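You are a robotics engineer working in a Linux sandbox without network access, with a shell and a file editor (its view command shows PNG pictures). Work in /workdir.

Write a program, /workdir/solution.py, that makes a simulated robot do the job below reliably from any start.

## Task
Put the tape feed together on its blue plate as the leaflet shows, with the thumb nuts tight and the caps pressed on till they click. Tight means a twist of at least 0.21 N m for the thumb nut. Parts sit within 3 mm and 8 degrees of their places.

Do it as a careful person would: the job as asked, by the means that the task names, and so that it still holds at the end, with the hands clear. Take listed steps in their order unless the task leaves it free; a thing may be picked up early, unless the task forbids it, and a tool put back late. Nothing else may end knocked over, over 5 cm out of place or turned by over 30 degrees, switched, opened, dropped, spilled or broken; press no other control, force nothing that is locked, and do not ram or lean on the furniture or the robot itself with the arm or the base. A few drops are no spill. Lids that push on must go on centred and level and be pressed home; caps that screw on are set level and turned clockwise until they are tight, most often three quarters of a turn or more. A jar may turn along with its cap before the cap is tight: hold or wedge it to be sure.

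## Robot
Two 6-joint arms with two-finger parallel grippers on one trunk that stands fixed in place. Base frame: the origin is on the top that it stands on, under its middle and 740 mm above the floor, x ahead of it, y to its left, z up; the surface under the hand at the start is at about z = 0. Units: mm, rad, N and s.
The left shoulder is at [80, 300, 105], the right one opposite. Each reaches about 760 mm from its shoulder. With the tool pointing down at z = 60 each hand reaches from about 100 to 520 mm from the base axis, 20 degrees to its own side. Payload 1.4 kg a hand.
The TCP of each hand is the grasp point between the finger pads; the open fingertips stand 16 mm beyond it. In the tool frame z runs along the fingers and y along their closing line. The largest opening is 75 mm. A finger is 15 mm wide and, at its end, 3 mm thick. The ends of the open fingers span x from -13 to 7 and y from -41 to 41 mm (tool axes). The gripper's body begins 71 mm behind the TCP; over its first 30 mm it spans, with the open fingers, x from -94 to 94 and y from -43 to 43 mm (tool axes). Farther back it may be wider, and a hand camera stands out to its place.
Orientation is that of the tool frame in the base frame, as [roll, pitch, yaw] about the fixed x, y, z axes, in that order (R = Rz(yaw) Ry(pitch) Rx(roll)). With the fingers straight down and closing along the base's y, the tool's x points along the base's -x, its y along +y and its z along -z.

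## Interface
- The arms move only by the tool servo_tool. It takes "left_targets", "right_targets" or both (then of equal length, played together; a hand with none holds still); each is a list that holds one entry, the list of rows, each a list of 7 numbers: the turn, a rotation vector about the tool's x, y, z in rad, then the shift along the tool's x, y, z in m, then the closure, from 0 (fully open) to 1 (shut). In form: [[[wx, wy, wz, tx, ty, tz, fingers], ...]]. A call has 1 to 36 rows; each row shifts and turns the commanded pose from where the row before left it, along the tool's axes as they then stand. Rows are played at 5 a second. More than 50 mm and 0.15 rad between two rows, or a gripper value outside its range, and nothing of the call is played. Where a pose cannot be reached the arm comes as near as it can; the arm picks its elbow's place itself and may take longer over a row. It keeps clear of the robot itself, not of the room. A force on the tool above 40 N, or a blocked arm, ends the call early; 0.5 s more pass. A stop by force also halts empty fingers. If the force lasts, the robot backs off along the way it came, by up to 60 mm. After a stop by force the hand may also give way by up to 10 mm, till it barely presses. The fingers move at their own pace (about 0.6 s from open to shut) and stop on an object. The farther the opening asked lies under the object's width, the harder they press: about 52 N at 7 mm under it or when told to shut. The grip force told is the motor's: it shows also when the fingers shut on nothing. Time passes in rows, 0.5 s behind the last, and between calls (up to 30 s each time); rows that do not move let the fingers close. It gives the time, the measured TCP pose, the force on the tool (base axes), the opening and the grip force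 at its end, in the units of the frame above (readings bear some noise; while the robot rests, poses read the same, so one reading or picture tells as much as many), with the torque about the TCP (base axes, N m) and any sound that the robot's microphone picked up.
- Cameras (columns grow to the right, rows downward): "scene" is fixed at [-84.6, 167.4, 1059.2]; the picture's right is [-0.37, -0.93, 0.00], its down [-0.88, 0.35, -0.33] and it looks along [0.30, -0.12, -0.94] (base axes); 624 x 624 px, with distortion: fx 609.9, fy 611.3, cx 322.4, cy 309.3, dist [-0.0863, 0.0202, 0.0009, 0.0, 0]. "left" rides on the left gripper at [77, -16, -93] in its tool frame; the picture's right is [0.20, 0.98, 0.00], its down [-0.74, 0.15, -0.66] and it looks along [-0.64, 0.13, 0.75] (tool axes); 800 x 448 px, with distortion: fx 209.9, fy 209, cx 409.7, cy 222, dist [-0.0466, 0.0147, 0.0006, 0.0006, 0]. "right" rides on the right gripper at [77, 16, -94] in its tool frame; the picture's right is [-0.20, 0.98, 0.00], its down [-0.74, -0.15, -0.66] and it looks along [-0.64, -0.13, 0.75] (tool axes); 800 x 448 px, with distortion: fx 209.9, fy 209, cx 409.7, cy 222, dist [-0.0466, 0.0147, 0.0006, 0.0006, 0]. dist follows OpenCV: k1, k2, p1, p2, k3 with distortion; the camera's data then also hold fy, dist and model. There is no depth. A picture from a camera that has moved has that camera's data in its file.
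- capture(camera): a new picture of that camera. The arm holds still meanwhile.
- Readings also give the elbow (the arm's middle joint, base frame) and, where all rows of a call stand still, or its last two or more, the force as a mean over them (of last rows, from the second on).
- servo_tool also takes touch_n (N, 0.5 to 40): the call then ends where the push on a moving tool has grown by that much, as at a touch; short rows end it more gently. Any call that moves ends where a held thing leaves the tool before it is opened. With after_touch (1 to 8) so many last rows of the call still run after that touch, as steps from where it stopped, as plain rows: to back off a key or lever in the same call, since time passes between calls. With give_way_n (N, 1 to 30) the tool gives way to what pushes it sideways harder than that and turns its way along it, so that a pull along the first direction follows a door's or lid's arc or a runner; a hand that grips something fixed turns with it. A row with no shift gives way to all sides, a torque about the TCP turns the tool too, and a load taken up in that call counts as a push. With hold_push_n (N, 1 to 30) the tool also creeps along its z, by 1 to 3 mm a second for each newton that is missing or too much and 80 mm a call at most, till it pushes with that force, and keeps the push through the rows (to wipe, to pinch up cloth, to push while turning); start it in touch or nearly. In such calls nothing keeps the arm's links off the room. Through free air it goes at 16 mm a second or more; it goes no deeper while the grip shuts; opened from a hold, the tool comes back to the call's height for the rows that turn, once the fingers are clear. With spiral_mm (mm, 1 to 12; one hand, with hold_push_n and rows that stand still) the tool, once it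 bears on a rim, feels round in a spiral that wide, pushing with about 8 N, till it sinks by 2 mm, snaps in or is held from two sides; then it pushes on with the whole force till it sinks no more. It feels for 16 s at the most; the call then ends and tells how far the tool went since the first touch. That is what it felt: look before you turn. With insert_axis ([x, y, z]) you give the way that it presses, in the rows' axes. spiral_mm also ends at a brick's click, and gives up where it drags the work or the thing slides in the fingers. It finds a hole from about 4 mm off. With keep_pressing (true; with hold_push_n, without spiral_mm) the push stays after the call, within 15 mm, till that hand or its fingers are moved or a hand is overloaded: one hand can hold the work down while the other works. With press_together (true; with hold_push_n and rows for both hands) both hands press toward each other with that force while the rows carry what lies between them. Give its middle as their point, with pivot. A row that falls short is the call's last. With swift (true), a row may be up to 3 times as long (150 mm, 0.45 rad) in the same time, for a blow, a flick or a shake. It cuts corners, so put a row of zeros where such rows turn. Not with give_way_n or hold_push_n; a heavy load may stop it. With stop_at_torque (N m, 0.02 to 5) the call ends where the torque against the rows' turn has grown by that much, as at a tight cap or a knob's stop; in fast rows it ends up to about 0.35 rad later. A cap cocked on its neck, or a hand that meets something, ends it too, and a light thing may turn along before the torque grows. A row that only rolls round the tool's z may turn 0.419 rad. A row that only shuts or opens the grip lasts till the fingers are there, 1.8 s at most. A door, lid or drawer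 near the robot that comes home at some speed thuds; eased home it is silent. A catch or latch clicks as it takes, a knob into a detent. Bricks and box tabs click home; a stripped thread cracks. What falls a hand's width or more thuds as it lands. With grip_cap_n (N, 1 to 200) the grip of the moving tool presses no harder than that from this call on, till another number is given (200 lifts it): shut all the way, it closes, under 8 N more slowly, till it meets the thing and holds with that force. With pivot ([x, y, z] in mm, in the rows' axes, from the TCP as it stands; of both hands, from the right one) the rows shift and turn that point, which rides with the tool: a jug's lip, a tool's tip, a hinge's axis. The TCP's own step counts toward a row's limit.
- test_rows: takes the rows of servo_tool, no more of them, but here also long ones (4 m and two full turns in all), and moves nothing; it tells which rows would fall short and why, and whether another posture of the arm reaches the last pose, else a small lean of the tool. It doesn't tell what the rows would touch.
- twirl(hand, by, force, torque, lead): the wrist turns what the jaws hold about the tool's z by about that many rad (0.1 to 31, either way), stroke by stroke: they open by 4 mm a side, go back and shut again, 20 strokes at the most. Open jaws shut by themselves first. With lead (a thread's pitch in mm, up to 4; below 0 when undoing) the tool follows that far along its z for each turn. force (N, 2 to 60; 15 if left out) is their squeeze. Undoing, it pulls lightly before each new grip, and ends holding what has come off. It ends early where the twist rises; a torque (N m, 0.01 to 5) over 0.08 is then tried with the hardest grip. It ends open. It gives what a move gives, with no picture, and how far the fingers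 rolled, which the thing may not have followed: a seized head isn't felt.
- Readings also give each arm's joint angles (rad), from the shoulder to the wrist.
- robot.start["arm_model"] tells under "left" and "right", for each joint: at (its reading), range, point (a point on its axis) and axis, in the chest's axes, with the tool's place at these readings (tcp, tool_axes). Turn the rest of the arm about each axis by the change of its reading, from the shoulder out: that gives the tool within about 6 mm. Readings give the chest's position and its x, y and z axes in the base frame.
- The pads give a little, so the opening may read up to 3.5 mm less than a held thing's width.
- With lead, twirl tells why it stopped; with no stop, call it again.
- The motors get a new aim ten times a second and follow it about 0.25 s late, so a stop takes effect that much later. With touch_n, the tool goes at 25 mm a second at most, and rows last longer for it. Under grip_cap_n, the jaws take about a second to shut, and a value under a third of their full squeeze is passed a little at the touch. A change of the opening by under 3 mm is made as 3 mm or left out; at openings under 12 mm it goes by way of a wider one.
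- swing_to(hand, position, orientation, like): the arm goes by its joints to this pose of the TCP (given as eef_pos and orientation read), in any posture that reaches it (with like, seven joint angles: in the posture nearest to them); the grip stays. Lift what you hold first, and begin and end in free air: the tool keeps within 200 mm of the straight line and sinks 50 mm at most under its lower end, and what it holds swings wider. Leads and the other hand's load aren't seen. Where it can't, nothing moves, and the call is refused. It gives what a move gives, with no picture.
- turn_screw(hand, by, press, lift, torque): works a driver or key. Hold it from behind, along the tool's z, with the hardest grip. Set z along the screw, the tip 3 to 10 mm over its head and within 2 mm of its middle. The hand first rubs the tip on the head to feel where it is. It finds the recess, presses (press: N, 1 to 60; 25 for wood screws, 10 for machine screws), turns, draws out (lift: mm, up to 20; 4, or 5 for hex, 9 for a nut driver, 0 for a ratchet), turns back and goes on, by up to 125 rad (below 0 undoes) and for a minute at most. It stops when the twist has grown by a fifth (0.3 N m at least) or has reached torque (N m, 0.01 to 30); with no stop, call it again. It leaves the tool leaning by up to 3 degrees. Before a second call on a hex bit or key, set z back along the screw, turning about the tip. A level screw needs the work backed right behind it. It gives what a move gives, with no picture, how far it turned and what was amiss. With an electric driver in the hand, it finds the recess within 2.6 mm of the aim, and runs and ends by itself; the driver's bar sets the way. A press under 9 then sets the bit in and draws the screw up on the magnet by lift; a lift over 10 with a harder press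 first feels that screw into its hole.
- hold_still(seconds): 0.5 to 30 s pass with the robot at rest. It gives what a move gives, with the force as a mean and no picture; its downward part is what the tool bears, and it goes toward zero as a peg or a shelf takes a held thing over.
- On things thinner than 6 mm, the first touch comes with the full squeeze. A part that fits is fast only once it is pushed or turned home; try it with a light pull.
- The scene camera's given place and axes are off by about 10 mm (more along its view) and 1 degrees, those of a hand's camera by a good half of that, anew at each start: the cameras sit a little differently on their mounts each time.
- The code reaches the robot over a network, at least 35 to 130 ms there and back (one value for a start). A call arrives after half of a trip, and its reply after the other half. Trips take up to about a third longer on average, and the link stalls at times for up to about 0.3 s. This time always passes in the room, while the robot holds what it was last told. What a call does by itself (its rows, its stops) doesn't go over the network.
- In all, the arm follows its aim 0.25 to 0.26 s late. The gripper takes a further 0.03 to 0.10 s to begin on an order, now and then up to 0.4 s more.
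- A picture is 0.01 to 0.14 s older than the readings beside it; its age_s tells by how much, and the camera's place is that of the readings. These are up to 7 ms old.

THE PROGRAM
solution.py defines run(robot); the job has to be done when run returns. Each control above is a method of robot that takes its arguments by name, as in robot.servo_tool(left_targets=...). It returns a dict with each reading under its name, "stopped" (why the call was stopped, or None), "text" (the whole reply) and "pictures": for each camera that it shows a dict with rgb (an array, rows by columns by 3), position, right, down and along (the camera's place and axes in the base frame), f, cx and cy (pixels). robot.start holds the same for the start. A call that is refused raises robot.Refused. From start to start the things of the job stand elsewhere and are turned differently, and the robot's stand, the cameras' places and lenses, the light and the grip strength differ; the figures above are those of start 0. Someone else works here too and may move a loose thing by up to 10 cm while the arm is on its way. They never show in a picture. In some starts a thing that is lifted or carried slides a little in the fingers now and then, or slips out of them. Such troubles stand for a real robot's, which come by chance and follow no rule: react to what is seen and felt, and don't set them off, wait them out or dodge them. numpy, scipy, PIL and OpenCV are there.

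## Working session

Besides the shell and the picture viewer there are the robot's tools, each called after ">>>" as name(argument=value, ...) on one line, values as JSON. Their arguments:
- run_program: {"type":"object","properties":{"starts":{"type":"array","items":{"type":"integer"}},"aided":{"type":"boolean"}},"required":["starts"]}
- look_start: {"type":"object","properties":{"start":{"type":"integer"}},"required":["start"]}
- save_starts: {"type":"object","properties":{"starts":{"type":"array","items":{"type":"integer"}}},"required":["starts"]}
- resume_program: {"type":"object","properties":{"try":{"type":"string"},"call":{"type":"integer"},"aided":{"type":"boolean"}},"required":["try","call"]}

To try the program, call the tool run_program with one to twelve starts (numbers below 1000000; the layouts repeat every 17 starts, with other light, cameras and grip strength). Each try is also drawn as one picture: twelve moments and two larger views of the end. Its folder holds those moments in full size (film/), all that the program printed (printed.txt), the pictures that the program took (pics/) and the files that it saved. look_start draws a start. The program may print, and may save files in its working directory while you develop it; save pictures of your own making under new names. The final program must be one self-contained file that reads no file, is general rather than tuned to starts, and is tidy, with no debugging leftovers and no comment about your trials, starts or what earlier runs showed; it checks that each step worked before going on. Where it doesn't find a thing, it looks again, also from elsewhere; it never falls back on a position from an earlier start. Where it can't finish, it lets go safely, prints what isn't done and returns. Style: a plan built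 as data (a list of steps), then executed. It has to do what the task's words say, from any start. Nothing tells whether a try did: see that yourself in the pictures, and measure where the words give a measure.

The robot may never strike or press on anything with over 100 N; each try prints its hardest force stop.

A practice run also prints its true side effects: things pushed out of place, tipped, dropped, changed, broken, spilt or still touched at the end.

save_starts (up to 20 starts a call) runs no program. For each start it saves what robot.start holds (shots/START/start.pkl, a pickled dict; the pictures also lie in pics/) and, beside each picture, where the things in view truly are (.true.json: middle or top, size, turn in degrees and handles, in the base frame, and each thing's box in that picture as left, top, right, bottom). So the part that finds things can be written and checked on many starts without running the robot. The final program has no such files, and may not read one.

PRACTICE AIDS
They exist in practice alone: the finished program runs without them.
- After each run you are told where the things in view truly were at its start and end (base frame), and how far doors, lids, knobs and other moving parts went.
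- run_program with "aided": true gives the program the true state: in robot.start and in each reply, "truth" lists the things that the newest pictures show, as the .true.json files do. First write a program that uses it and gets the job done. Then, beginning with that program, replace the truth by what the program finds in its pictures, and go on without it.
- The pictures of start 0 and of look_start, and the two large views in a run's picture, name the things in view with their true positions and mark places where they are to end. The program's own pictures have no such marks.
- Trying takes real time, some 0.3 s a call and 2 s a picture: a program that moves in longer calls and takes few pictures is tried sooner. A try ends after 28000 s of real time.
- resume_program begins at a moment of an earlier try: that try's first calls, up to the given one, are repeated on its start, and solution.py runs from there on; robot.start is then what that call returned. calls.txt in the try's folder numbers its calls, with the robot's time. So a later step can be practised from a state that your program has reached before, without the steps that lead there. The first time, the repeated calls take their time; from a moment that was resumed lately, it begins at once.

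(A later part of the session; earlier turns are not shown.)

```bash
cd /workdir; cat src/f_bench.py src/g_plan.py
```

```text
# ---------------------------------------------------------------- what is where

# Views of the plate from which an arm is calibrated: swing toward the arm's own side, distance short of the plate's
# middle, height, roll toward that side, and lean.
PLATE_VIEWS = ((0, 70, 135, 0, 0.25), (0, 50, 125, 0.7, 0.2), (0, 150, 130, 0, 0), (0, 50, 125, -0.7, 0.2),
               (0, 190, 200, 0, 0.55), (0.7, 130, 135, -1.3, 0.15), (0.45, 50, 130, -1.5, 0.2), (0, 0, 115, -1.3, 0.2),
               (0, -20, 120, 0, 0.4), (0, 0, 115, 1.3, 0.2), (-0.4, 110, 130, 1.1, 0.15))
# Views from which a hand looks for a part: bearing and roll toward its own side, and distance from its base.
SEARCH_VIEWS = ((-1.0, 0, 230), (-0.6, 0, 370), (0, 0, 370), (0.5, 0, 330), (0.2, 0, 220), (-0.5, 0, 220),
                (-0.6, 1.8, 210), (0.7, -1.8, 210))
TRUNK = Body(Shape([Drum(53, 0, 58), Drum(39, 58, 110), Drum(25, 110, 400)]), Pose())
PEDESTAL = Shape([Drum(35, 0, 140), Drum(25, 140, 220)])
LOW_AIR = Body(Shape([block(-300, 900, -900, 900, -20, 40)]), Pose())
SURE = 0.7


class Bench:
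    """The two hands and all that is known of the things on the top."""

    def __init__(self, robot):
        self.robot, self.scene, self.scene_pose = robot, None, None
        self.calibration = Calibration(robot.start, self.spot_plate())
        self.hands = [Hand(robot, side, self.calibration) for side in SIDES]
        self.fixtures = [TRUNK] + [Body(PEDESTAL, Pose(hand.base)) for hand in self.hands]
        self.loose, self.seated, self.out, self.spurned = [], [], list(self.hands), []

    def spot_plate(self):
        """The plate's rough pose, by the first camera that shows it; its posts tell which way round it lies."""
        for picture in (self.robot.start['pictures'][camera] for camera in ('scene', *SIDES)):
            shot = Shot(picture, camera_pose(picture))
            rough = find_plate(shot)
            if rough:
                plates = [Body(PLATE, rough @ Pose.upright((0, 0, 0), yaw)) for yaw in (0, np.pi)]
                return max(plates, key=lambda plate: best_fit(shot, plate, camera_doubt(shot, plate, 15, 0.03)).support).pose
        raise Mishap('the blue plate is not in sight')

    def assembly(self):
        """The plate and the parts that are on it."""
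        plate = self.calibration.plate
        return [Body(PLATE, plate)] + [Body(part.shape, plate @ part.pose) for part in self.seated]

    def obstacles(self, but=None):
        return self.fixtures + self.assembly() + [part for part in self.loose if part is not but]

    def park(self, keep=None):
        """Swings the arms out to their sides."""
        for hand in [hand for hand in self.out if hand is not keep]:
            hand.travel(hand.hanging(1.25 * hand.outward, 270, 175, lean=0.3), self.obstacles() + [LOW_AIR])
            self.out.remove(hand)

    def send(self, hand, goal):
        """Takes a hand to a pose, with the other one out of its way."""
        self.park(keep=hand)
        self.out = [hand]
        hand.travel(goal, self.obstacles() + [LOW_AIR])

    def get_ready(self):
        """Calibrates both arms and the scene camera on the plate, and takes stock of the top."""
        bare, paper = sum(look_behind(shot, self.calibration.plate) for hand in self.hands for shot in self.calibrate(hand))
        self.fixtures += find_leaflet(bare, paper, self.calibration.plate)
        self.park()
        first, picture = self.robot.start['pictures']['scene'], self.robot.capture(camera='scene')['pictures']['scene']
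        shot, plate = Shot(picture, camera_pose(picture)), self.assembly()[0]
        seen = best_fit(shot, plate, camera_doubt(shot, plate, 12, 0.017), (), 12, self.calibration.first_plate).pose
        self.scene_pose = plate.pose @ seen.inverse @ shot.pose
        self.scene = Shot(picture, self.scene_pose)
        self.take_in(Shot(first, self.scene_pose))
        self.take_in(self.scene)

    def calibrate(self, hand):
        """Looks at the plate from many sides, and yields each view that shows it."""
        count = 0
        for swing, short, height, roll, lean in PLATE_VIEWS:
            middle = self.calibration.plate.p
            poses = (hand.hanging(hand.chain.bearing(middle) + swing * hand.outward, radius, height, roll * hand.outward, lean)
                     for radius in np.arange(flat_gap(middle, hand.base) - short, 150, -15))
            pose = next((pose for pose in poses if hand.solve(pose, slack=0.08) is not None), None)
            if pose is None or clearance(pose(hand.points()), self.fixtures) < AMPLE:
                continue
            self.send(hand, pose)
            shot = hand.look()
            if count < 4:
                self.fit_fingers(hand, shot, first=count == 0)
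            if self.fit_plate(hand, shot, rough=count < 3):
                count += 1
                yield shot
        if count < 4:
            raise Mishap(f'the {hand.side} hand could not make out the plate')

    def fit_fingers(self, hand, shot, first):
        """Finds how the camera sits on the gripper."""
        shot.pose = self.calibration.mount(hand.side)
        fit = fit_body(shot, Body(fingers(hand.reading('opening')), Pose()), stiffness(5, 0.01), (),
                       (25, 12, 5) if first else (5,),
                       select=lambda p: (p[:, 0] > -47) & (p[:, 2] > -53) & ((p[:, 0] < 6.9) | (np.abs(p[:, 1]) > 39.5)))
        if fit.colour > 0.7:
            self.calibration.add(hand.side, fit, shot.pose)
        shot.pose = hand.pose @ self.calibration.mount(hand.side)

    def fit_plate(self, hand, shot, rough=False):
        """The plate's pose as this view has it, or None. The view adds to the calibration."""
        plate, *parts = self.assembly()
        screens = hand.screens() + parts + self.loose
        if rough:
            prior, patch = camera_doubt(shot, plate, 25, 0.06), find_plate(shot)
            starts = [plate.pose] + ([Pose(patch.p, plate.pose.R)] if patch else [])
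            fits = [best_fit(shot, plate, prior, screens, 40, start) for start in starts]
            fits = [best_fit(shot, plate, prior, screens, 12, fit.pose) for fit in fits]
            fit = max(fits, key=lambda fit: fit.support)
        else:
            fit = best_fit(shot, plate, camera_doubt(shot, plate, 2.5, 0.01), screens)
        if fit.support < 0.6:
            return None
        in_view = shot.pose.inverse @ fit.pose
        self.calibration.add(hand.side, fit, shot.pose, (hand.read, hand.angles))
        shot.pose = hand.pose @ self.calibration.mount(hand.side)
        return shot.pose @ in_view

    def take_in(self, shot, screens=(), grain=3.0, expected=()):
        """Brings the list of loose parts up to date with a picture, and gives those that it shows."""
        screens = [*screens, *self.assembly(), *self.fixtures[3:]]
        found = find_parts(shot, screens, grain, expected)
        self.loose = [part for part in self.loose if not self.is_gone(shot, part, screens, grain)]
        for part in found:
            earlier = [other for other in self.loose if flat_gap(other.pose.p, part.pose.p) < 20]
            if all(other in expected or part.score / part.grain > 0.9 * other.score / other.grain for other in earlier):
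                part.score = max([part.score] + [(part.score + 2 * other.score) / 3
                                                 for other in earlier if other.shape is part.shape])
                self.loose = [other for other in self.loose if other not in earlier] + [part]
        self.loose = [part for part in self.loose if part not in expected]
        return found

    @staticmethod
    def is_gone(shot, part, screens, grain):
        """Whether the picture shows the bare top where the part should be."""
        if shot.grain(part.middle) > grain or any(screen.cuts(shot.pose.p, part.middle[None], 3)[0] for screen in screens):
            return False
        return shot.from_above('top', part.points[None]).mean() > 0.95

    def sightings(self, kind, score=SURE):
        return [part for part in self.loose if part.shape is kind and part.score > score]

    def search(self, kind):
        """Looks for a kind of part from above, then with each hand's camera, till one is found."""
        self.park()
        self.scene = Shot(self.robot.capture(camera='scene')['pictures']['scene'], self.scene_pose)
        self.take_in(self.scene)
        for hand, (bearing, roll, radius) in itertools.product(self.hands[::-1], SEARCH_VIEWS):
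            if self.sightings(kind):
                return
            pose = hand.hanging(bearing * hand.outward, radius, 140, roll * hand.outward, 0.2)
            if hand.solve(pose) is not None and clearance(pose(hand.points()), self.obstacles()) > 10:
                hand.asked = WIDEST
                self.send(hand, pose)
                self.take_in(hand.look(), hand.screens(), 2.2)

    def free_spots(self, kind):
        """Places on the bare top with room for a part and the fingers round it."""
        ring = np.vstack([circle(0, 0, 0, r, 6)[0] for r in np.linspace(8, kind.bounds[1][0] + 16, 4)])
        spots = [np.array([x, y, 0.0]) for x in range(140, 500, 25) for y in range(-450, 451, 25)]
        return [spot for spot in spots if self.scene.from_above('top', (spot + ring)[None]).mean() > 0.97
                and clearance(spot + ring + 3 * UP, self.obstacles()) > 8]


# ---------------------------------------------------------------- choosing a grasp

LEANS = (0.0, 0.12, 0.24, 0.36, 0.48, 0.6, 0.7, -0.2, -0.4, -0.55)
DETOUR = 3.0


@dataclass(eq=False)
class Hold:
    """A hand with a grip on a kind of part, and the tool's pose in that part's frame."""
    hand: Hand
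    kind: Kind
    grip: Grip
    tool: Pose

    @property
    def lean(self):
        return np.pi - self.tool.tilt

    @property
    def wide(self):
        """The opening with which the fingers come down round a loose part."""
        return min(self.grip.width + 24, WIDEST)

    @property
    def narrow(self):
        """The opening with which they leave a part."""
        return min(self.grip.width + 12, WIDEST)

    @property
    def hover(self):
        """How far above the grip the fingertips are clear of all loose parts."""
        return 54 - self.grip.tips

    @property
    def shut(self):
        return self.grip.width - (3.5 if self.kind.soft else 9)

    def as_held(self):
        """The hold as the part has come to sit in the fingers."""
        return Hold(self.hand, self.kind, self.grip, self.hand.load.pose.inverse)


def holds(hands, kind):
    """All the ways to hold a part, with the tool leaning about its closing line."""
    for hand, grip, lean in itertools.product(hands, kind.grips, LEANS):
        R = turn(UP * grip.yaw) @ leaning(0, lean) @ DOWN
        tips = UP * (grip.tips + FINGER_FRONT * abs(np.sin(lean))) - grip.back * heading(grip.yaw)
        yield Hold(hand, kind, grip, Pose(tips - R @ (0.5, 0, FINGER_TIP), R))


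@dataclass
class Stance:
    """A part's pose, turned as suits the hand that takes or leaves it there, and how awkward that is."""
    cost: float = np.inf
    pose: Pose = None


def stance_cost(bench, hold, pose, rise, opening, but=None):
    """How awkward it is to bring the hand straight down by the rise, to the part at this pose."""
    hand, tool = hold.hand, pose @ hold.tool
    top = hand.solve(tool.shifted(UP * rise))
    bottom = None if top is None else hand.solve(tool, top)
    if bottom is None:
        return np.inf
    swept = np.vstack([tool(hand.hull(opening)) + UP * up for up in np.linspace(0, rise, 4)])
    room = min(clearance(swept, bench.obstacles(but), floor=pose.p[2] + hold.grip.tips),
               hand.shoulder(bottom).gap(swept, 0) + 7)
    slack = min(hand.slack(top), hand.slack(bottom))
    grudge = sum(cost for other, failed, cost in bench.spurned
                 if other is hand and np.linalg.norm(tool.twist_to(failed) / np.repeat([20, 0.15], 3)) < 1)
    return 15 * max(0.12 - slack, 0) + 0.03 * max(14 - room, 0) ** 2 + grudge if room > 2.5 else np.inf


def best_stance(bench, hold, spot, rise, opening, but=None):
    """The handiest of the ways that a part at this spot may be taken to face."""
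    ahead, best = hold.hand.chain.bearing(spot.p) - hold.tool.yaw, Stance()
    rolls = np.arange(-7, 8) * 0.27 if hold.kind.round else wrap(spot.yaw + np.array([0, np.pi]) - ahead)
    for roll in sorted(rolls, key=abs):
        cost = 0.5 * abs(roll) + 1.5 * hold.lean + 0.04 * hold.grip.back + 2 * abs(hold.grip.skew)
        if cost > best.cost:
            break
        pose = Pose.upright(spot.p, ahead + roll) @ (hold.grip.twist if but else Pose())
        best = min(best, Stance(cost + stance_cost(bench, hold, pose, rise, opening, but), pose), key=lambda s: s.cost)
    return best


def at_loose_part(bench, hold, part):
    return best_stance(bench, hold, part.pose, hold.hover, hold.wide, but=part)


def at_free_spot(bench, hold, spot):
    return best_stance(bench, hold, spot, hold.hover, hold.wide)


def at_post(bench, hold, step):
    """Where the part is to end. A nut needs room to be turned, too."""
    stance = best_stance(bench, hold, bench.calibration.plate @ step.place, step.entry - step.seat + 16, hold.narrow)
    if step.kind is NUT and stance.pose:
        low, high = stroke_range(bench, hold, stance.pose)
        stance.cost += max(3.6 - (high - low), 0) ** 2 + 15 * max(hold.lean - 0.24, 0)
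    return stance


def stroke_range(bench, hold, pose):
    """How far each way the hand can turn round a nut that sits at this pose."""
    points, obstacles, ends = hold.hand.hull(hold.grip.width + 18), bench.obstacles(), []

    def is_free(angle):
        tool = Pose.upright(pose.p, pose.yaw + angle) @ hold.tool
        return (all(hold.hand.solve(tool.shifted(UP * up), slack=0.06) is not None for up in (0, 10))
                and clearance(tool(points), obstacles, floor=pose.p[2] + hold.grip.tips) > 4)

    for way in (-1, 1):
        ends.append(way * 0.2 * sum(1 for _ in itertools.takewhile(is_free, way * 0.2 * np.arange(1, 20))))
    return ends


@dataclass
class Move:
    """A loose part, how to take it, and where to leave it: on its post, or on the top to be taken anew."""
    cost: float
    part: Part
    hold: Hold
    source: Pose
    target: Pose
    final: bool


def plan_move(bench, step, parts):
    """The easiest way to bring one of these parts nearer to its post, or None."""
    gives = {hold: at_post(bench, hold, step) for hold in holds(bench.hands, step.kind)}
    takes = [(at_loose_part(bench, hold, part), hold, part) for part in parts for hold in gives]
    moves = [Move(take.cost + gives[hold].cost + 0.3 * (hold.hand not in bench.out) + 2 * (1 - part.score),
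                  part, hold, take.pose, gives[hold].pose, True) for take, hold, part in takes]
    take, first, part = min(takes, key=lambda entry: entry[0].cost)
    second = min(gives, key=lambda hold: gives[hold].cost)
    detour = take.cost + gives[second].cost + DETOUR
    if detour + 1 < min(move.cost for move in moves):
        spot = plan_spot(bench, first, second)
        moves.append(Move(detour + spot.cost, part, first, take.pose, spot.pose, False))
    return min((move for move in moves if move.cost < np.inf), key=lambda move: move.cost, default=None)


def allowed_move(bench, step, parts):
    """The easiest move with which the arm keeps clear of the robot itself, or None."""
    for _ in range(20):
        move = plan_move(bench, step, parts)
        if move is None:
            break
        hand, tool = move.hold.hand, move.source @ move.hold.tool
        bench.park(keep=hand)
        hand.asked = move.hold.wide
        if hand.keeps_clear(tool.shifted(UP * move.hold.hover), tool):
            return move
        bench.spurned.append((hand, tool, np.inf))
    return None


def plan_spot(bench, first, second):
    """A place on the top where a part can be left from one hold and taken with another."""
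    spots = sorted(bench.free_spots(first.kind),
                   key=lambda spot: sum(abs(flat_gap(spot, hold.hand.base) - 300) for hold in (first, second)))
    best = Stance()
    for count, spot in enumerate(spots[:40]):
        for yaw in [0] if first.kind.round else np.arange(6) * np.pi / 6:
            leave, take = (at_free_spot(bench, hold, Pose.upright(spot, yaw)) for hold in (first, second))
            if leave.cost + take.cost < best.cost:
                best = Stance(leave.cost + take.cost, leave.pose)
        if count >= 5 and best.cost < 3:
            break
    return best
```

```bash
cd /workdir; cat src/h_steps.py src/i_run.py
```

```text
# ---------------------------------------------------------------- taking and leaving parts

TOUCH = 5.0
# How far the tool truly stays behind its reading, for each newton that it pushes with.
GIVE = 0.15


def pick_up(bench, move):
    """Takes a loose part, once a look from close by has shown it where the hand can get at it."""
    hold, hand, kind = move.hold, move.hold.hand, move.hold.kind

    def facing(part):
        yaw = (move.source @ hold.grip.twist.inverse).yaw
        return Pose.upright(part.pose.p, yaw + (0 if kind.round else wrap(part.pose.yaw - yaw, np.pi))) @ hold.grip.twist

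    hand.asked = hold.wide
    bench.send(hand, (move.source @ hold.tool).shifted(UP * hold.hover))
    bench.take_in(hand.look(), hand.screens(), 1.5, [move.part])
    part = next((part for part in bench.sightings(kind, 0) if flat_gap(part.pose.p, move.part.pose.p) < 20), None)
    if part is None or stance_cost(bench, hold, facing(part), hold.hover - 10, hold.wide, part) == np.inf:
        raise Mishap(f'the {kind.name} is not where it was seen before')
    goal = facing(part) @ hold.tool
    hand.settle(goal.shifted(UP * (kind.height + 8 - hold.grip.tips)), 2.0)
    if not hand.step_to(goal.shifted(UP * 6), speed=60) or hand.push > TOUCH:
        raise Mishap(f'the fingers met something on their way down to the {kind.name}')
    seen = match_part(hand.look(), part, hand.screens(), 8)
    bench.loose.remove(part)
    if seen.score < 0.15 or flat_gap(seen.pose.p, part.pose.p) > 8:
        raise Mishap(f'the {kind.name} is not between the fingers')
    take_hold(hold, reach_round(hold, facing(seen)))
    hand.rise(hold.hover)
    hand.check_load(hand.look())


def reach_round(hold, pose):
    """Takes the open fingers down round a part. Gives its pose, raised if their tips found the ground higher."""
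    hand, goal = hold.hand, pose @ hold.tool
    hand.settle(goal.shifted(UP * 6), 1.5)
    for _ in range(3):
        if not hand.step_to(goal, speed=30) or hand.push > TOUCH:
            return pose.shifted(UP * (hand.pose.p[2] - goal.p[2] + hold.grip.tips))
        if hand.pose.p[2] < goal.p[2] + 1.2:
            break
    return pose


def take_hold(hold, pose):
    """Shuts the fingers on the part at that pose."""
    hand = hold.hand
    opening = hand.grip(hold.shut)
    if not -3.4 < opening - hold.grip.width < 2.5 or hand.reading('gripper_force') < 3:
        raise Mishap(f'the fingers did not shut on the {hold.kind.name} as they should')
    held = hand.pose.inverse @ pose
    hand.load = Body(hold.kind, Pose(held.p * (1, 0, 1), held.R))


def lower(hand, pose, top):
    """Lowers the held part to a pose, step by step. Gives how far above it the part was stopped.

    Round the height top above that pose, where the part may meet something, short steps keep it true.
    """
    def height():
        return (pose.inverse @ hand.pose @ hand.load.pose).p[2]

    lack = 0
    while lack < 6 and hand.push < 14 and height() > 1:
        before = height()
        stride = 2 if before > top - 2 else min(8, before + 2)
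        if not hand.step_to(pose @ Pose(UP * (before - stride)) @ hand.load.pose.inverse, speed=25):
            break
        lack = max(0, lack + stride - (before - height()) - 0.5)
    return height()


def let_go(hold, rise):
    hold.hand.load = None
    hold.hand.grip(hold.narrow)
    hold.hand.rise(rise)


def set_down(bench, hold, pose):
    """Leaves the held part on the top."""
    hand = hold.hand
    bench.send(hand, pose.shifted(UP * hold.hover) @ hand.load.pose.inverse)
    hand.settle(pose.shifted(UP * 12) @ hand.load.pose.inverse, 2.5)
    if lower(hand, pose, 4) > 5:
        hand.rise(hold.hover)
        raise Mishap(f'something lies where the {hold.kind.name} was to be set down')
    bench.loose.append(Part(hold.kind, hand.pose @ hand.load.pose, 1.0, 3.0))
    let_go(hold, hold.hover)


def recover(bench, hold, pose):
    """After a mishap with a part at that pose: takes the hand up clear, and sets down what it still holds."""
    hand = hold.hand
    bench.spurned.append((hand, pose @ hold.tool, 2.0))
    if not hand.load:
        hand.grip(max(hand.asked, hold.narrow))
    lowest = hand.pose(hand.points())[:, 2].min()
    over_plate = clearance(hand.pose.p[None] * (1, 1, 0), bench.assembly()[:1]) < 10
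    hand.rise((88 if over_plate else 54) - lowest)
    if hand.load:
        held = hold.as_held()
        spot = plan_spot(bench, held, held).pose
        if spot is None:
            raise Mishap(f'there is no room to set the {hold.kind.name} down')
        set_down(bench, held, spot)


# ---------------------------------------------------------------- putting parts on their posts

# Where the part is aimed at each try, in the tool's x and y from where the camera puts the post.
PROBES = ((0, 0), (0, 0), (1.3, 0), (-1.3, 0), (0, 1.2), (0, -1.2), (2.5, 0), (-2.5, 0), (0, 0), (0, 0))
PITCH, TIGHT = 1.25, 0.42


def thread_on(bench, step, hold):
    """Brings the held part over its post and lowers it; where it catches, it is lifted and aimed anew.

    Gives the pose at which the part is home, as last seen.
    """
    hand, top = hold.hand, step.entry - step.seat
    pose = at_post(bench, hold.as_held(), step).pose
    if pose is None:
        raise Mishap(f'the {step.kind.name} sits too far askew in the fingers')
    place = bench.calibration.plate.inverse @ pose
    bench.send(hand, pose.shifted(UP * (top + 16)) @ hand.load.pose.inverse)
    for probe in PROBES:
        hand.step_to(pose.shifted(UP * (top + 11)) @ hand.load.pose.inverse, speed=40)
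        shot = hand.look()
        hand.check_load(shot)
        pose = (bench.fit_plate(hand, shot) or bench.calibration.plate) @ place
        aim = pose.shifted(hand.pose.R[:, :2] @ probe * (1, 1, 0))
        short = lower(hand, aim @ Pose(UP * step.loose), top - step.loose)
        if short < 3:
            return pose
        top = short + step.loose + GIVE * hand.push
        hand.step_to(aim @ Pose(UP * (top + 3)) @ hand.load.pose.inverse, speed=30)
    raise Mishap(f'the {step.kind.name} does not go on')


def leave_loose(bench, hold, pose):
    """Such a part needs no more than to lie in its place."""


def press_home(bench, hold, pose):
    """Presses the cap down till it clicks: from the grip first, then with the shut fingertips on its top."""
    hand = hold.hand

    def press(tool, force):
        for _ in range(10):
            if 'snap' in hand.heard or hand.push > force:
                break
            if not hand.step_to(Pose(np.r_[tool.p[:2], hand.pose.p[2] - 3], tool.R), speed=15):
                break
        return 'snap' in hand.heard

    if press(pose @ hand.load.pose.inverse, 20):
        return
    let_go(hold, CAP.height + 6)
    tool = (pose @ hold.tool).shifted(UP * (CAP.height + 5 - hold.grip.tips))
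    hand.settle(tool.shifted(UP * 3), 2.0)
    hand.grip(0)
    hand.settle(tool)
    if not press(tool, 30):
        raise Mishap('the cap did not click')


def screw_down(bench, hold, pose):
    """Turns the nut clockwise, stroke by stroke, till it is tight."""
    hand = hold.hand
    low, high = stroke_range(bench, hold, pose)
    height, hand.load = (pose.inverse @ hand.pose @ hand.load.pose).p[2] + GIVE * hand.push, None

    def tool(angle, lift=0.0):
        return pose @ Pose.upright(UP * (height + lift), angle) @ hold.tool

    def angle_now():
        return (low + high) / 2 + wrap(hand.pose.yaw - hold.tool.yaw - pose.yaw - (low + high) / 2)

    def sweep(end, lift, stride, **options):
        angles = np.linspace(angle_now(), end, int(abs(end - angle_now()) / stride) + 2)[1:]
        return hand.play([hand.as_read(tool(angle, lift)) for angle in angles], **options)

    turned = 0.0
    while turned < 75:
        start = angle_now()
        free = sweep(low, -2.0, 0.13, stop_at_torque=0.25)
        if not free and 'torque' not in str(hand.reply['stopped']):
            raise Mishap('the hand lost its hold on the thumb nut')
        if not free and angle_now() > low + 0.3 and tighten(hand, pose):
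            return
        turned += max(start - angle_now(), 1.0)
        height = max(0.0, height - PITCH * (start - angle_now()) / (2 * np.pi))
        hand.grip(hold.grip.width + 18)
        if not sweep(high, 5.0, 0.26, swift=True):
            raise Mishap('the hand was stopped beside the thumb nut')
        hand.settle(tool(high), 2.0, 3)
        take_hold(hold, pose)
        hand.load = None
    raise Mishap('the thumb nut does not get tight')


def tighten(hand, pose):
    """Twists the nut on in small steps. Tells whether the twist rose to well over what counts as tight."""
    for _ in range(10):
        if not hand.play([pose @ Pose.upright((0, 0, 0), -0.03) @ pose.inverse @ hand.command], rest=2):
            return False
        if hand.reading('wrist_torque')[2] > TIGHT:
            return True
    return False


def height_on_post(bench, step, hand, pose):
    """How far above its place a look shows the part on its post, or None."""
    shot, place = hand.look(), bench.calibration.plate.inverse @ pose
    bench.seated.append(Body(step.kind, place))
    plate = bench.fit_plate(hand, shot) or bench.calibration.plate
    bench.seated.pop()
    screens, prior = hand.screens() + bench.assembly(), stiffness([0.5, 0.5, 8], 0.015)
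    for up in np.arange(0, step.entry - step.seat, 6):
        fit = best_fit(shot, Body(step.kind, plate @ place.shifted(UP * up)), prior, screens)
        miss = ((plate @ place).inverse @ fit.pose).p
        if fit.support > 0.65 and fit.colour > 0.2 and fit.share > 0.25 and np.hypot(*miss[:2]) < 3:
            return miss[2]
    return None


def inspect(bench, step, hold, pose):
    """Looks for the part on its post, and from both sides too if it is not seen there. Gives its height, or None."""
    hand, rise = hold.hand, step.entry - step.seat + 16
    for roll in (0, 0.7, -0.7):
        view = (pose @ Pose.upright(UP * rise, roll)) @ hold.tool
        if np.linalg.norm(hand.pose.twist_to(view) / np.repeat([20, 0.3], 3)) > 1:
            if hand.solve(view) is None:
                continue
            bench.send(hand, view)
        height = height_on_post(bench, step, hand, pose)
        if height is not None:
            return height
    return None


def take_on_post(bench, step, hold, pose, height):
    """Takes hold of a part that sits on its post but is not home, and lowers it."""
    hand, part = hold.hand, pose.shifted(UP * height)
    hand.asked = hold.wide
    bench.send(hand, pose.shifted(UP * (step.entry - step.seat + 16)) @ hold.tool)
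    hand.settle(part.shifted(UP * (step.kind.height + 6 - hold.grip.tips)) @ hold.tool, 2.0)
    take_hold(hold, reach_round(hold, part))
    if lower(hand, pose @ Pose(UP * step.loose), height) > 3:
        raise Mishap(f'the {step.kind.name} sticks on its post')


# ---------------------------------------------------------------- the plan

@dataclass(frozen=True)
class Step:
    """A part goes on a post of the plate.

    seat is the height of its foot when it is home, entry that of the post's tip, and loose how far above its seat
    it comes to rest before it is fastened.
    """
    kind: Kind
    where: str
    at: tuple
    seat: float
    entry: float
    fasten: callable = leave_loose
    loose: float = 0.0

    @property
    def place(self):
        return Pose((*self.at, self.seat))

    def __str__(self):
        return f'{self.kind.name} on the {self.where}'


PLAN = [
    Step(BUSH, 'far axle', FAR_AXLE, 12, 70.4),
    Step(BUSH, 'near axle', NEAR_AXLE, 12, 70.4),
    Step(WASHER, 'spindle', SPINDLE, 12, 74.9),
    Step(PLATTER, 'spindle', SPINDLE, 20, 74.9),
    Step(PINCH_ROLLER, 'far axle', FAR_AXLE, 22, 70.4),
    Step(DRIVE_ROLLER, 'near axle', NEAR_AXLE, 22, 70.4),
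    Step(GUIDE_ROLLER, 'far guide post', FAR_GUIDE, 20, 53.5),
    Step(GUIDE_ROLLER, 'near guide post', NEAR_GUIDE, 20, 53.5),
    Step(REEL, 'platter', SPINDLE, 23, 74.9),
    Step(BRIDGE, 'axles', tuple(np.mean([NEAR_AXLE, FAR_AXLE], axis=0)), 44.4, 70.4),
    Step(KEEPER, 'spindle', SPINDLE, 43, 74.9),
    Step(TAPE_GUIDE, 'pins', tuple(np.mean(PINS, axis=0)), 12, 27),
    Step(CAP, 'far guide post', FAR_GUIDE, 45, 53.5, press_home, 2.5),
    Step(CAP, 'near guide post', NEAR_GUIDE, 45, 53.5, press_home, 2.5),
    Step(NUT, 'spindle', SPINDLE, 58.7, 74.9, screw_down, 7.5),
    Step(NUT, 'far axle', FAR_AXLE, 54.6, 70.4, screw_down, 7.5),
    Step(NUT, 'near axle', NEAR_AXLE, 54.6, 70.4, screw_down, 7.5),
]


def next_move(bench, step):
    """The next move for a step; a part that is not in sight or in reach is looked for."""
    for score in (SURE, SURE, 0):
        parts = bench.sightings(step.kind, score)
        move = allowed_move(bench, step, parts) if parts else None
        if move:
            return move
        if score:
            bench.search(step.kind)
    raise Mishap(f'no {step.kind.name} was found within reach')


def fetch(bench, step):
    """Gets the step's part into a hand that can put it on. Gives the move."""
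    for _ in range(10):
        move = next_move(bench, step)
        try:
            pick_up(bench, move)
            if move.final:
                return move
            set_down(bench, move.hold, move.target)
        except Mishap as mishap:
            print(f'{step}: {mishap}')
            recover(bench, move.hold, move.source)
    raise Mishap(f'the {step.kind.name} could not be picked up')


def carry_out(bench, step):
    """Does a step, and again or from where it got to, till a look shows the part fastened in its place."""
    height = None
    for _ in range(5):
        fastened = taken_off = False
        if height is None:
            move = fetch(bench, step)
            hold, pose = move.hold, move.target
        hold.hand.heard = ''
        try:
            if height is None:
                pose = thread_on(bench, step, hold)
            else:
                take_on_post(bench, step, hold, pose, height)
            step.fasten(bench, hold, pose)
            fastened = True
            let_go(hold, step.entry - step.seat + 14)
        except Mishap as mishap:
            print(f'{step}: {mishap}')
            taken_off = hold.hand.load is not None
            recover(bench, hold, pose)
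        height = None if taken_off else inspect(bench, step, hold, pose)
        if height is not None and abs(height) < 4.5 and (fastened or step.fasten is leave_loose):
            bench.seated.append(Body(step.kind, step.place))
            return
    raise Mishap(f'the {step.kind.name} is not home')


def withdraw(bench):
    """Leaves the hands empty and clear of the work."""
    for hand in bench.out:
        if hand.load:
            height = hand.pose(hand.load.points)[:, 2].min()
            lower(hand, (hand.pose @ hand.load.pose).shifted(-UP * height), height)
            hand.load = None
            hand.grip(hand.reading('opening') + 12)
        hand.rise(88 - hand.pose(hand.points())[:, 2].min())
    bench.park()


def run(robot):
    bench, left = None, list(PLAN)
    try:
        bench = Bench(robot)
        bench.get_ready()
        while left:
            carry_out(bench, left[0])
            left.pop(0)
        print('The tape feed is put together.')
    except (Mishap, robot.Refused) as trouble:
        print(f'Stopped: {trouble}. Not done: ' + '; '.join(map(str, left)) + '.')
    try:
        if bench:
            withdraw(bench)
    except (Mishap, robot.Refused) as trouble:
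        print(f'The hands could not be taken clear: {trouble}.')
```

```bash
cd /workdir; cat src/c_vision.py src/d_model.py
```

```text
# ---------------------------------------------------------------- pictures

def camera_pose(picture):
    """The camera's pose as the picture tells it."""
    u, _, v = np.linalg.svd(np.array([picture['right'], picture['down'], picture['along']], float).T)
    return Pose(picture['position'], u @ v)


def stiffness(shift, spin):
    """Information matrix of a pose that is known to within these spreads (one, or one per axis)."""
    return np.diag(1 / np.r_[np.broadcast_to(shift, 3), np.broadcast_to(spin, 3)] ** 2)


def carry(lever):
    """Takes a twist about one point to the same motion as a twist about a point that lies a lever away."""
    matrix = np.eye(6)
    matrix[:3, 3:] = np.cross(np.eye(3), lever).T
    return matrix


def sample(image, pixels):
    pixels = pixels.astype(np.float32)
    return cv2.remap(image, pixels[..., 0], pixels[..., 1], cv2.INTER_LINEAR, borderMode=cv2.BORDER_REPLICATE)


class Shot:
    """A picture, where it was taken from, and which colour each pixel shows."""

    def __init__(self, picture, pose):
        self.pose = pose
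        self.focal = np.array([picture['f'], picture.get('fy', picture['f'])], float)
        self.centre = np.array([picture['cx'], picture['cy']], float)
        self.distortion = np.r_[np.array(picture.get('dist', []), float), np.zeros(5)][:5]
        rgb = np.asarray(picture['rgb'], np.float32)
        self.size = np.array(rgb.shape[1::-1])
        self.tone = (rgb / 255) ** 1.6
        self.hues = self._classify(np.log(cv2.GaussianBlur(rgb, (0, 0), 0.7) + 3))

    def _classify(self, logs):
        x, y = np.meshgrid(np.arange(60.0, 560, 8), np.arange(-480.0, 360, 8))
        pixels = self.project(np.stack([x, y, 0 * x], -1))
        top = sample(logs, pixels)[self.shows(pixels)]
        if len(top) < 50:
            top = logs[::8, ::8].reshape(-1, 3)
        green = top[:, 1] - (top[:, 0] + top[:, 2]) / 2
        logs = logs - np.median(top[green > np.percentile(green, 85) - 0.07], axis=0)
        red, green, blue = cv2.split(logs)
        traits = red - green, blue - green, np.maximum(np.maximum(red, green), blue)
        best, hues = np.full(red.shape, 16, np.float32), np.full(red.shape, -1, np.int8)
        for index, (means, spreads) in enumerate(HUES.values()):
            gap = sum(((trait - mean) / spread) ** 2 for trait, mean, spread in zip(traits, means, spreads))
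            hues[gap < best] = index
            best = np.minimum(best, gap)
        return hues

    def mask(self, hues):
        return np.isin(self.hues, [list(HUES).index(hue) for hue in hues.split()]).astype(np.float32)

    def from_above(self, hues, points):
        """How much of these colours the picture shows at each of a grid of points."""
        pixels = self.project(points)
        return sample(self.mask(hues), pixels) * self.shows(pixels)

    def blobs(self, hues):
        """The convex outlines of the patches of these colours."""
        mask = cv2.morphologyEx(self.mask(hues).astype(np.uint8), cv2.MORPH_OPEN, np.ones((2, 2), np.uint8))
        rims = cv2.findContours(mask, cv2.RETR_EXTERNAL, cv2.CHAIN_APPROX_SIMPLE)[0]
        hulls = [cv2.convexHull(rim).astype(np.float32) - 0.5 for rim in rims]
        return [hull for hull in hulls if cv2.contourArea(hull) > 20]

    def hull(self, body):
        return cv2.convexHull(self.project(body.points).astype(np.float32))

    def project(self, points):
        local = (points - self.pose.p) @ self.pose.R
        x, y = (np.clip(local[..., i] / np.maximum(local[..., 2], 1e-3), -4, 4) for i in (0, 1))
        k1, k2, p1, p2, k3 = self.distortion
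        r2 = x * x + y * y
        gain = 1 + r2 * (k1 + r2 * (k2 + r2 * k3))
        bent = np.stack([x * gain + 2 * p1 * x * y + p2 * (r2 + 2 * x * x),
                         y * gain + p1 * (r2 + 2 * y * y) + 2 * p2 * x * y], -1)
        return np.where(local[..., 2:] > 1, bent * self.focal + self.centre, -1e4)

    def on_level(self, pixels, z):
        """Where the lines of sight of these pixels meet the level z; not a number where they never do."""
        matrix = np.array([[self.focal[0], 0, self.centre[0]], [0, self.focal[1], self.centre[1]], [0, 0, 1]])
        flat = cv2.undistortPointsIter(np.asarray(pixels, float).reshape(-1, 1, 2), matrix, self.distortion,
                                       None, None, (cv2.TERM_CRITERIA_COUNT, 30, 0))[:, 0]
        rays = np.c_[flat, np.ones(len(flat))] @ self.pose.R.T
        return self.pose.p + rays * ((z - self.pose.p[2]) / np.where(rays[:, 2] < -0.05, rays[:, 2], np.nan))[:, None]

    def grain(self, point):
        """How many mm a pixel spans at that point."""
        return float(np.linalg.norm(point - self.pose.p) / self.focal[0])

    def shows(self, pixels, margin=3):
        return ((pixels > margin) & (pixels < self.size - 1 - margin)).all(-1)


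class Outline:
    """Points on those edges of a body that a shot should show, each with the direction across its edge.

    On the silhouette that direction points outward.
    """

    def __init__(self, shot, body, screens):
        shape, eye = body.shape, body.pose.inverse(shot.pose.p)
        pixel = np.linalg.norm(eye) / shot.focal[0]
        points, tangents = shape.edges(eye, 1.6 * pixel)
        world = body.pose(points)
        pixels = shot.project(world)
        keep = shot.shows(pixels, 4) & ~shape.cuts(eye, points, -0.25)
        self.expected = int(keep.sum())
        for screen in screens:
            keep &= ~screen.cuts(shot.pose.p, world + 4 * unit(shot.pose.p - world), pixel)
        self.points, self.pixels, world = points[keep], pixels[keep], world[keep]
        across = unit(np.cross(tangents[keep], self.points - eye)) * pixel
        hits = [shape.cuts(eye, eye + 3 * (self.points + by * across - eye), 0) for by in (0.2, -0.2, 2.5, -2.5)]
        self.rim = hits[0] != hits[1]
        across[hits[0] & self.rim] *= -1
        along = shot.project(world + 0.1 * tangents[keep] @ body.pose.R.T) - self.pixels
        self.weights = np.minimum(np.linalg.norm(along, axis=1) * 10 * pixel, 1) * (self.rim | (hits[2] & hits[3]))
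        self.normals = unit(along[:, ::-1] * (-1, 1))
        outward = shot.project(body.pose(self.points + across)) - self.pixels
        self.normals[(outward * self.normals).sum(1) < 0] *= -1

    def profiles(self, image, steps):
        lines = self.pixels[:, None] + self.normals[:, None] * steps[:, None]
        sideways = (self.normals[:, ::-1] * (-0.8, 0.8))[:, None]
        return (sample(image, lines - sideways) + sample(image, lines) + sample(image, lines + sideways)) / 3

    def colour_steps(self, mask, reach):
        """How far out from each silhouette point the body's colour ends, and how clearly."""
        steps = np.arange(-reach - 3.0, reach + 3.5)
        sums = np.cumsum(np.pad(self.profiles(mask, steps), ((0, 0), (1, 0))), axis=1)
        drops = (sums[:, 3:-4] - sums[:, :-7] - sums[:, 7:] + sums[:, 4:-3]) / 3
        best = (drops - 0.3 * np.abs(steps[3:-3]) / reach).argmax(1)
        return steps[3:-3][best], self.rim * (drops[np.arange(len(best)), best] > 0.5)

    def sharp_steps(self, tone, reach):
        """How far across from each point the picture has an edge, to a fraction of a pixel, and how clearly."""
        steps = np.arange(-reach - 1.75, reach + 2, 0.5)
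        lines = self.profiles(tone, steps)
        slopes = np.linalg.norm(lines[:, 3:] - lines[:, :-3], axis=2)
        middles, rows = steps[:-3] + 0.75, np.arange(len(lines))
        peaks = (slopes[:, 2:-2] >= slopes[:, 1:-3]) & (slopes[:, 2:-2] >= slopes[:, 3:-1])
        score = peaks * slopes[:, 2:-2] * np.exp(-(middles[2:-2] / reach) ** 2 * 1.5)
        best = score.argmax(1) + 2
        before, peak, after = (slopes[rows, best + i] for i in (-2, 0, 2))
        offsets = middles[best] + np.clip(0.5 * (after - before) / np.maximum(2 * peak - before - after, 1e-6), -0.6, 0.6)
        contrast = peak / (np.linalg.norm(lines[rows, best + 1] + lines[rows, best + 2], axis=1) / 2 + 0.06)
        return offsets, peaks.any(1) * np.clip((contrast - 0.06) / 0.12, 0, 1)


@dataclass
class Fit:
    """A pose that was fitted to a picture, and how well the picture bears it out."""
    pose: Pose
    information: np.ndarray
    support: float = 0.0
    colour: float = 0.0
    share: float = 0.0


def fit_body(shot, body, prior, screens=(), coarse=(5,), fine=(2.5, 1.5, 1.5), start=None, select=None):
    """Moves a body till its edges lie on those in the picture: by its colour first, then finely.

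    coarse and fine tell how many pixels to search in each round. The prior holds the body to where it was given,
    and select may rule out points of its shape.
    """
    pose, mask = start or body.pose, shot.mask(body.shape.hues)
    for stage, reach in enumerate((*coarse, *fine)):
        outline = Outline(shot, Body(body.shape, pose), screens)
        if len(outline.points) < 8:
            return Fit(body.pose, np.zeros((6, 6)))
        wanted = outline.weights * (select(outline.points) if select else 1)
        sides = outline.profiles(mask, np.array([-3.0, -2, 2, 3]))
        coloured = sides[:, :2].max(1) > sides[:, 2:].min(1) + 0.3
        if stage < len(coarse):
            offsets, trust = outline.colour_steps(mask, reach)
        else:
            offsets, trust = outline.sharp_steps(shot.tone, reach)
            trust = trust * np.where(outline.rim & ~coloured, 0.15, 1)
        targets, swell = outline.pixels + outline.normals * offsets[:, None], 0.0
        for _ in range(4):
            world = pose(outline.points)
            pixels = shot.project(world)
            misses = ((targets - pixels) * outline.normals).sum(1) - swell * outline.rim
            rates = ((shot.project(world[:, None] + 0.01 * np.eye(3)) - pixels[:, None]) * outline.normals[:, None]).sum(2) * 100
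            rates = np.c_[rates, np.cross(world - pose.p, rates), outline.rim]
            weights = wanted * trust / ((reach / 4) ** 2 + misses ** 2) / 3
            seen = rates.T @ (rates * weights[:, None])
            firmness = 1 / 0.12 ** 2 + 2 * seen[6, 6]
            seen[6, 6] += firmness
            pull = rates.T @ (weights * misses) + np.r_[prior @ pose.twist_to(body.pose), -swell * firmness]
            step = np.linalg.solve(seen + np.pad(prior, (0, 1)), pull)
            pose, swell = pose.nudged(step[:6]), swell + step[6]
    borne = (np.abs(misses) < max(0.75, 0.75 / shot.grain(pose.p))) & (trust > 0.02)
    return Fit(pose, seen[:6, :6] - np.outer(seen[:6, 6], seen[6, :6]) / seen[6, 6],
               support=float(wanted @ borne / max(wanted.sum(), 1e-6)),
               colour=float(wanted @ (outline.rim & coloured) / max(wanted @ outline.rim, 1e-6)),
               share=len(outline.points) / max(outline.expected, 1))


def best_fit(shot, body, prior, screens=(), reach=8, start=None):
    """The better of two fits: one that goes by the body's colour first, and one by edges alone."""
    coarse = [by for by in (reach, reach / 2, reach / 5) if by > 4]
    fits = (fit_body(shot, body, prior, screens, coarse, start=start),
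            fit_body(shot, body, prior, screens, (), (5, 3, 2, 1.5, 1.5), start))
    return max(fits, key=lambda fit: fit.support + 0.4 * fit.colour)


def camera_doubt(shot, body, shift, spin):
    """The prior for a body whose pose is known, in a picture whose camera is known only to within these spreads."""
    lever = carry(shot.pose.p - body.pose.p)
    return lever.T @ stiffness(shift, spin) @ lever


def find_plate(shot):
    """The plate's rough pose in a view from above, or None."""
    x, y = np.meshgrid(np.arange(0.0, 700, 2), np.arange(-600.0, 600, 2))
    grid = np.stack([x, y, np.full_like(x, DECK)], -1)
    blue = (cv2.blur(shot.from_above('blue', grid), (5, 5)) > 0.5).astype(np.uint8)
    blue = cv2.morphologyEx(blue, cv2.MORPH_OPEN, np.ones((7, 7), np.uint8))
    count, labels = cv2.connectedComponents(blue)
    found = []
    for label in range(1, count):
        middle, (a, b), angle = cv2.minAreaRect(grid[labels == label][:, :2].astype(np.float32))
        misfit = abs(min(a, b) - 150) + abs(max(a, b) - 260)
        if misfit < 50:
            found.append((misfit, Pose.upright((*middle, 0), wrap(np.radians(angle + 90 * (a > b)), np.pi))))
    return min(found, key=lambda entry: entry[0])[1] if found else None


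BEHIND = np.mgrid[80:330:3, -420:420:3, 0:1][..., 0].T.astype(float)


def look_behind(shot, plate):
    """Where behind the plate a picture shows the bare top, and where paper."""
    return np.array([shot.from_above(hues, plate(BEHIND)) for hues in ('top', 'cream white')])


def find_leaflet(bare, paper, plate):
    """The room that the leaflet takes up, as a list of one body or none, from many looks behind the plate."""
    margin = cv2.morphologyEx((paper > 2 * bare + 2).astype(np.uint8), cv2.MORPH_OPEN, np.ones((40, 2), np.uint8))
    if not margin.any():
        return []
    x, y, _ = BEHIND[margin > 0].T
    foot = x.min()
    sides = y[x < foot + 30].min() - 5, y[x < foot + 30].max() + 5
    return [Body(Shape([Prism((foot, foot + 200, *sides, 0), (foot + 145, foot + 200, *sides, 270))]), plate)]


def overlap(one, other):
    """How much of the area of two convex outlines they share."""
    areas = cv2.contourArea(one), cv2.contourArea(other)
    shared = min(cv2.intersectConvexConvex(one, other)[0], *areas)
    return shared / max(sum(areas) - shared, 1e-6)


def centroid(hull):
    moments = cv2.moments(hull)
    return np.array([moments['m10'], moments['m01']]) / moments['m00']


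@dataclass(eq=False)
class Part(Body):
    """A loose part, how well a picture bore it out, and how many mm a pixel of that picture spanned there."""
    score: float = 0.0
    grain: float = np.inf


def match_part(shot, guess, screens, reach=5):
    """The part fitted to the picture near where it is guessed to stand."""
    fit = best_fit(shot, guess, stiffness([15, 15, 1.5], [0.004, 0.004, 0.2]), screens, reach)
    outline = Outline(shot, Body(guess.shape, fit.pose), screens) if fit.share > 0.4 else None
    if outline is None or not outline.rim.any():
        return Part(guess.shape, guess.pose)
    alone = outline.profiles(shot.mask('top blue'), np.array([3.0]))[outline.rim].mean()
    score = fit.support * fit.colour * min(1, alone / 0.6) * min(1, fit.share / 0.85)
    return Part(guess.shape, fit.pose, score, shot.grain(fit.pose.p))


def guess_parts(shot, kind, screens, grain):
    """Where patches of its colour and size hint at a part of this kind that stands on the top."""
    for blob in shot.blobs(kind.hues):
        middle = shot.on_level(centroid(blob), kind.height / 2)
        if not shot.grain(middle) < grain or any(screen.cuts(shot.pose.p, middle, 0)[0] for screen in screens):
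            continue
        yaws = [0] if kind.round else np.arange(12) * np.pi / 12
        bodies = [Body(kind, Pose.upright((*middle[0, :2], 0), yaw)) for yaw in yaws]
        likeness = [overlap(blob, shot.hull(body)) for body in bodies]
        if max(likeness) > 0.4:
            yield bodies[np.argmax(likeness)]


def find_parts(shot, screens, grain=3.0, expected=()):
    """The parts that a picture shows on the top, as far off as a pixel spans less than the grain."""
    matches = [match_part(shot, part, screens, 20) for part in expected]
    matches += [match_part(shot, guess, screens) for kind in KINDS for guess in guess_parts(shot, kind, screens, grain)]
    found = []
    for part in sorted(matches, key=lambda part: -part.score):
        if part.score > 0.4 and all(flat_gap(part.pose.p, other.pose.p) > 20 for other in found):
            found.append(part)
    return found


# ---------------------------------------------------------------- where the hands truly are

SIDES = ('left', 'right')
JOINTS = [0, 1, 3, 4, 5, 6]


def read_pose(reply, side):
    roll, pitch, yaw = reply[side + '_orientation']
    return Pose(reply[side + '_eef_pos'], turn([0, 0, yaw]) @ turn([0, pitch, 0]) @ turn([roll, 0, 0]))


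class Chain:
    """The joints of an arm, as its readings have them."""

    def __init__(self, start, side):
        model, chest = start['arm_model'][side], np.array(start['chest position'], float)
        axes = np.array(start['chest axes'], float)
        self.home, self.limits = np.array(model['at'])[JOINTS], np.array(model['range'])[JOINTS]
        self.points = np.array(model['point'])[JOINTS] @ axes + chest
        self.axes = unit(np.array(model['axis'])[JOINTS] @ axes)
        u, _, v = np.linalg.svd((np.array(model['tool_axes']) @ axes).T)
        self.tool = Pose(np.array(model['tcp']) @ axes + chest, u @ v)

    def forward(self, angles):
        """The tool's pose, and the twist that each joint gives it."""
        R, shift, axes, points = np.eye(3), np.zeros(3), [], []
        for axis, point, angle in zip(self.axes, self.points, angles - self.home):
            axes.append(R @ axis)
            points.append(R @ point + shift)
            R = R @ turn(axis * angle)
            shift = points[-1] - R @ point
        pose, axes = Pose(shift, R) @ self.tool, np.array(axes)
        return pose, np.vstack([np.cross(axes, pose.p - np.array(points)).T, axes.T])

    def bearing(self, point):
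        return float(np.arctan2(*(point - self.points[0])[1::-1]))

    def solve(self, pose, angles=None):
        """Joint angles for a pose, or None."""
        if angles is None:
            angles, bearing = self.home.copy(), self.bearing(pose.p)
            angles[0] = bearing * self.axes[0, 2]
            angles[5] = wrap(pose.yaw - bearing) * np.sign(self.axes[5, 2])
        scale = np.array([1, 1, 1, 200, 200, 200.0])
        for _ in range(25):
            at, twists = self.forward(angles)
            miss, twists = at.twist_to(pose) * scale, twists * scale[:, None]
            if miss @ miss < 1e-3:
                return angles
            step = np.linalg.solve(twists.T @ twists + 10 * np.eye(6), twists.T @ miss)
            angles = angles + step / max(1, np.abs(step).max() / 0.5)
        return None

    def slack(self, angles):
        """How far the nearest joint is from its end, or the elbow from being stretched."""
        ends = np.minimum(angles - self.limits[:, 0], self.limits[:, 1] - angles)
        return float(min(ends.min(), angles[2] - 0.45))


class Calibration:
    """The errors of both arms' joints and camera mounts, and the plate's pose, fitted to all views so far.

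    Per arm the unknowns are six joint offsets, the sag of four joints and the twist of the camera's mount.
    Then come the height and lean of the robot's stand, and the plate's shift and turn.
    """
    ARM = np.r_[0.015, 0.015, 0.02, 0.05, 0.05, 0.05, [0.012] * 4, [5.0] * 3, [0.008] * 3]
    SPREADS = np.r_[ARM, ARM, 3, 0.02, 0.02, 40, 40, 0.05]
    PLAY = stiffness(0.45, 0.0028)

    def __init__(self, start, plate):
        self.chains = {side: Chain(start, side) for side in SIDES}
        self.mounts = {side: read_pose(start, side).inverse @ camera_pose(start['pictures'][side]) for side in SIDES}
        self.first_plate, self.values, self.views = plate, np.zeros(len(self.SPREADS)), []

    def _own(self, side):
        return SIDES.index(side) * len(self.ARM) + np.arange(len(self.ARM))

    @property
    def plate(self):
        x, y, yaw = self.values[-3:]
        return self.first_plate.nudged(np.array([x, y, 0, 0, 0, yaw]))

    @property
    def stand(self):
        """The robot as it truly stands on the top."""
        return Pose().nudged(np.r_[0, 0, self.values[-6:-3], 0])

    def mount(self, side):
        """The camera in the tool frame."""
        return self.mounts[side].nudged(self.values[self._own(side)[10:]])

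    def errors(self, side, angles):
        """True less read joint angles."""
        own, twists = self.values[self._own(side)], self.chains[side].forward(angles)[1]
        return own[:6] - np.r_[0, own[6:10] * twists[2, 1:5] / 300, 0]

    def forward(self, side, angles):
        """The true pose of a tool at these joint readings."""
        return self.stand @ self.chains[side].forward(angles + self.errors(side, angles))[0]

    def tool(self, side, read, angles):
        """The true pose of a tool that is read as given."""
        return self.forward(side, angles) @ self.chains[side].forward(angles)[0].inverse @ read

    def add(self, side, fit, camera, reading=None):
        """Takes in a fit of the plate (with the arm's reading) or of the fingers, made for that camera pose."""
        local = np.kron(np.eye(2), camera.R.T)
        self.views.append((side, camera.inverse @ fit.pose, local @ fit.information @ local.T, reading))
        for _ in range(2):
            total, pull = np.diag(1 / self.SPREADS ** 2), -self.values / self.SPREADS ** 2
            for view in self.views:
                miss, rates, weight = self._compare(*view)
                weight = weight / (1 + miss @ weight @ miss / 25)
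                total += rates.T @ weight @ rates
                pull += rates.T @ weight @ miss
            self.values = self.values + np.linalg.solve(total, pull)

    def _compare(self, side, seen, information, reading):
        """The twist from the expected to the seen camera pose, its rates with the unknowns, and its weight."""
        own, rates = self._own(side), np.zeros((6, len(self.values)))
        tool, target = (self.tool(side, *reading), self.plate) if reading else (Pose(), Pose())
        camera = tool @ self.mount(side)
        rates[:, own[10:]] = np.kron(np.eye(2), tool.R)
        axes, to_target = np.kron(np.eye(2), camera.R), carry(target.p - camera.p)
        weight = to_target.T @ axes @ information @ axes.T @ to_target
        play = stiffness(0.1, 0.001)
        if reading:
            twists = self.chains[side].forward(reading[1])[1]
            rates[:, own[:6]] = carry(camera.p - tool.p) @ twists
            rates[:, own[6:10]] = -rates[:, own[1:5]] * twists[2, 1:5] / 300
            rates[:, -6:-3] = carry(camera.p)[:, 2:5]
            rates[:, -3:] = -carry(camera.p - target.p)[:, [0, 1, 5]]
            play = self.PLAY
        weight = weight - weight @ np.linalg.solve(weight + play, weight)
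        return camera.twist_to(target @ seen.inverse), rates, weight
```

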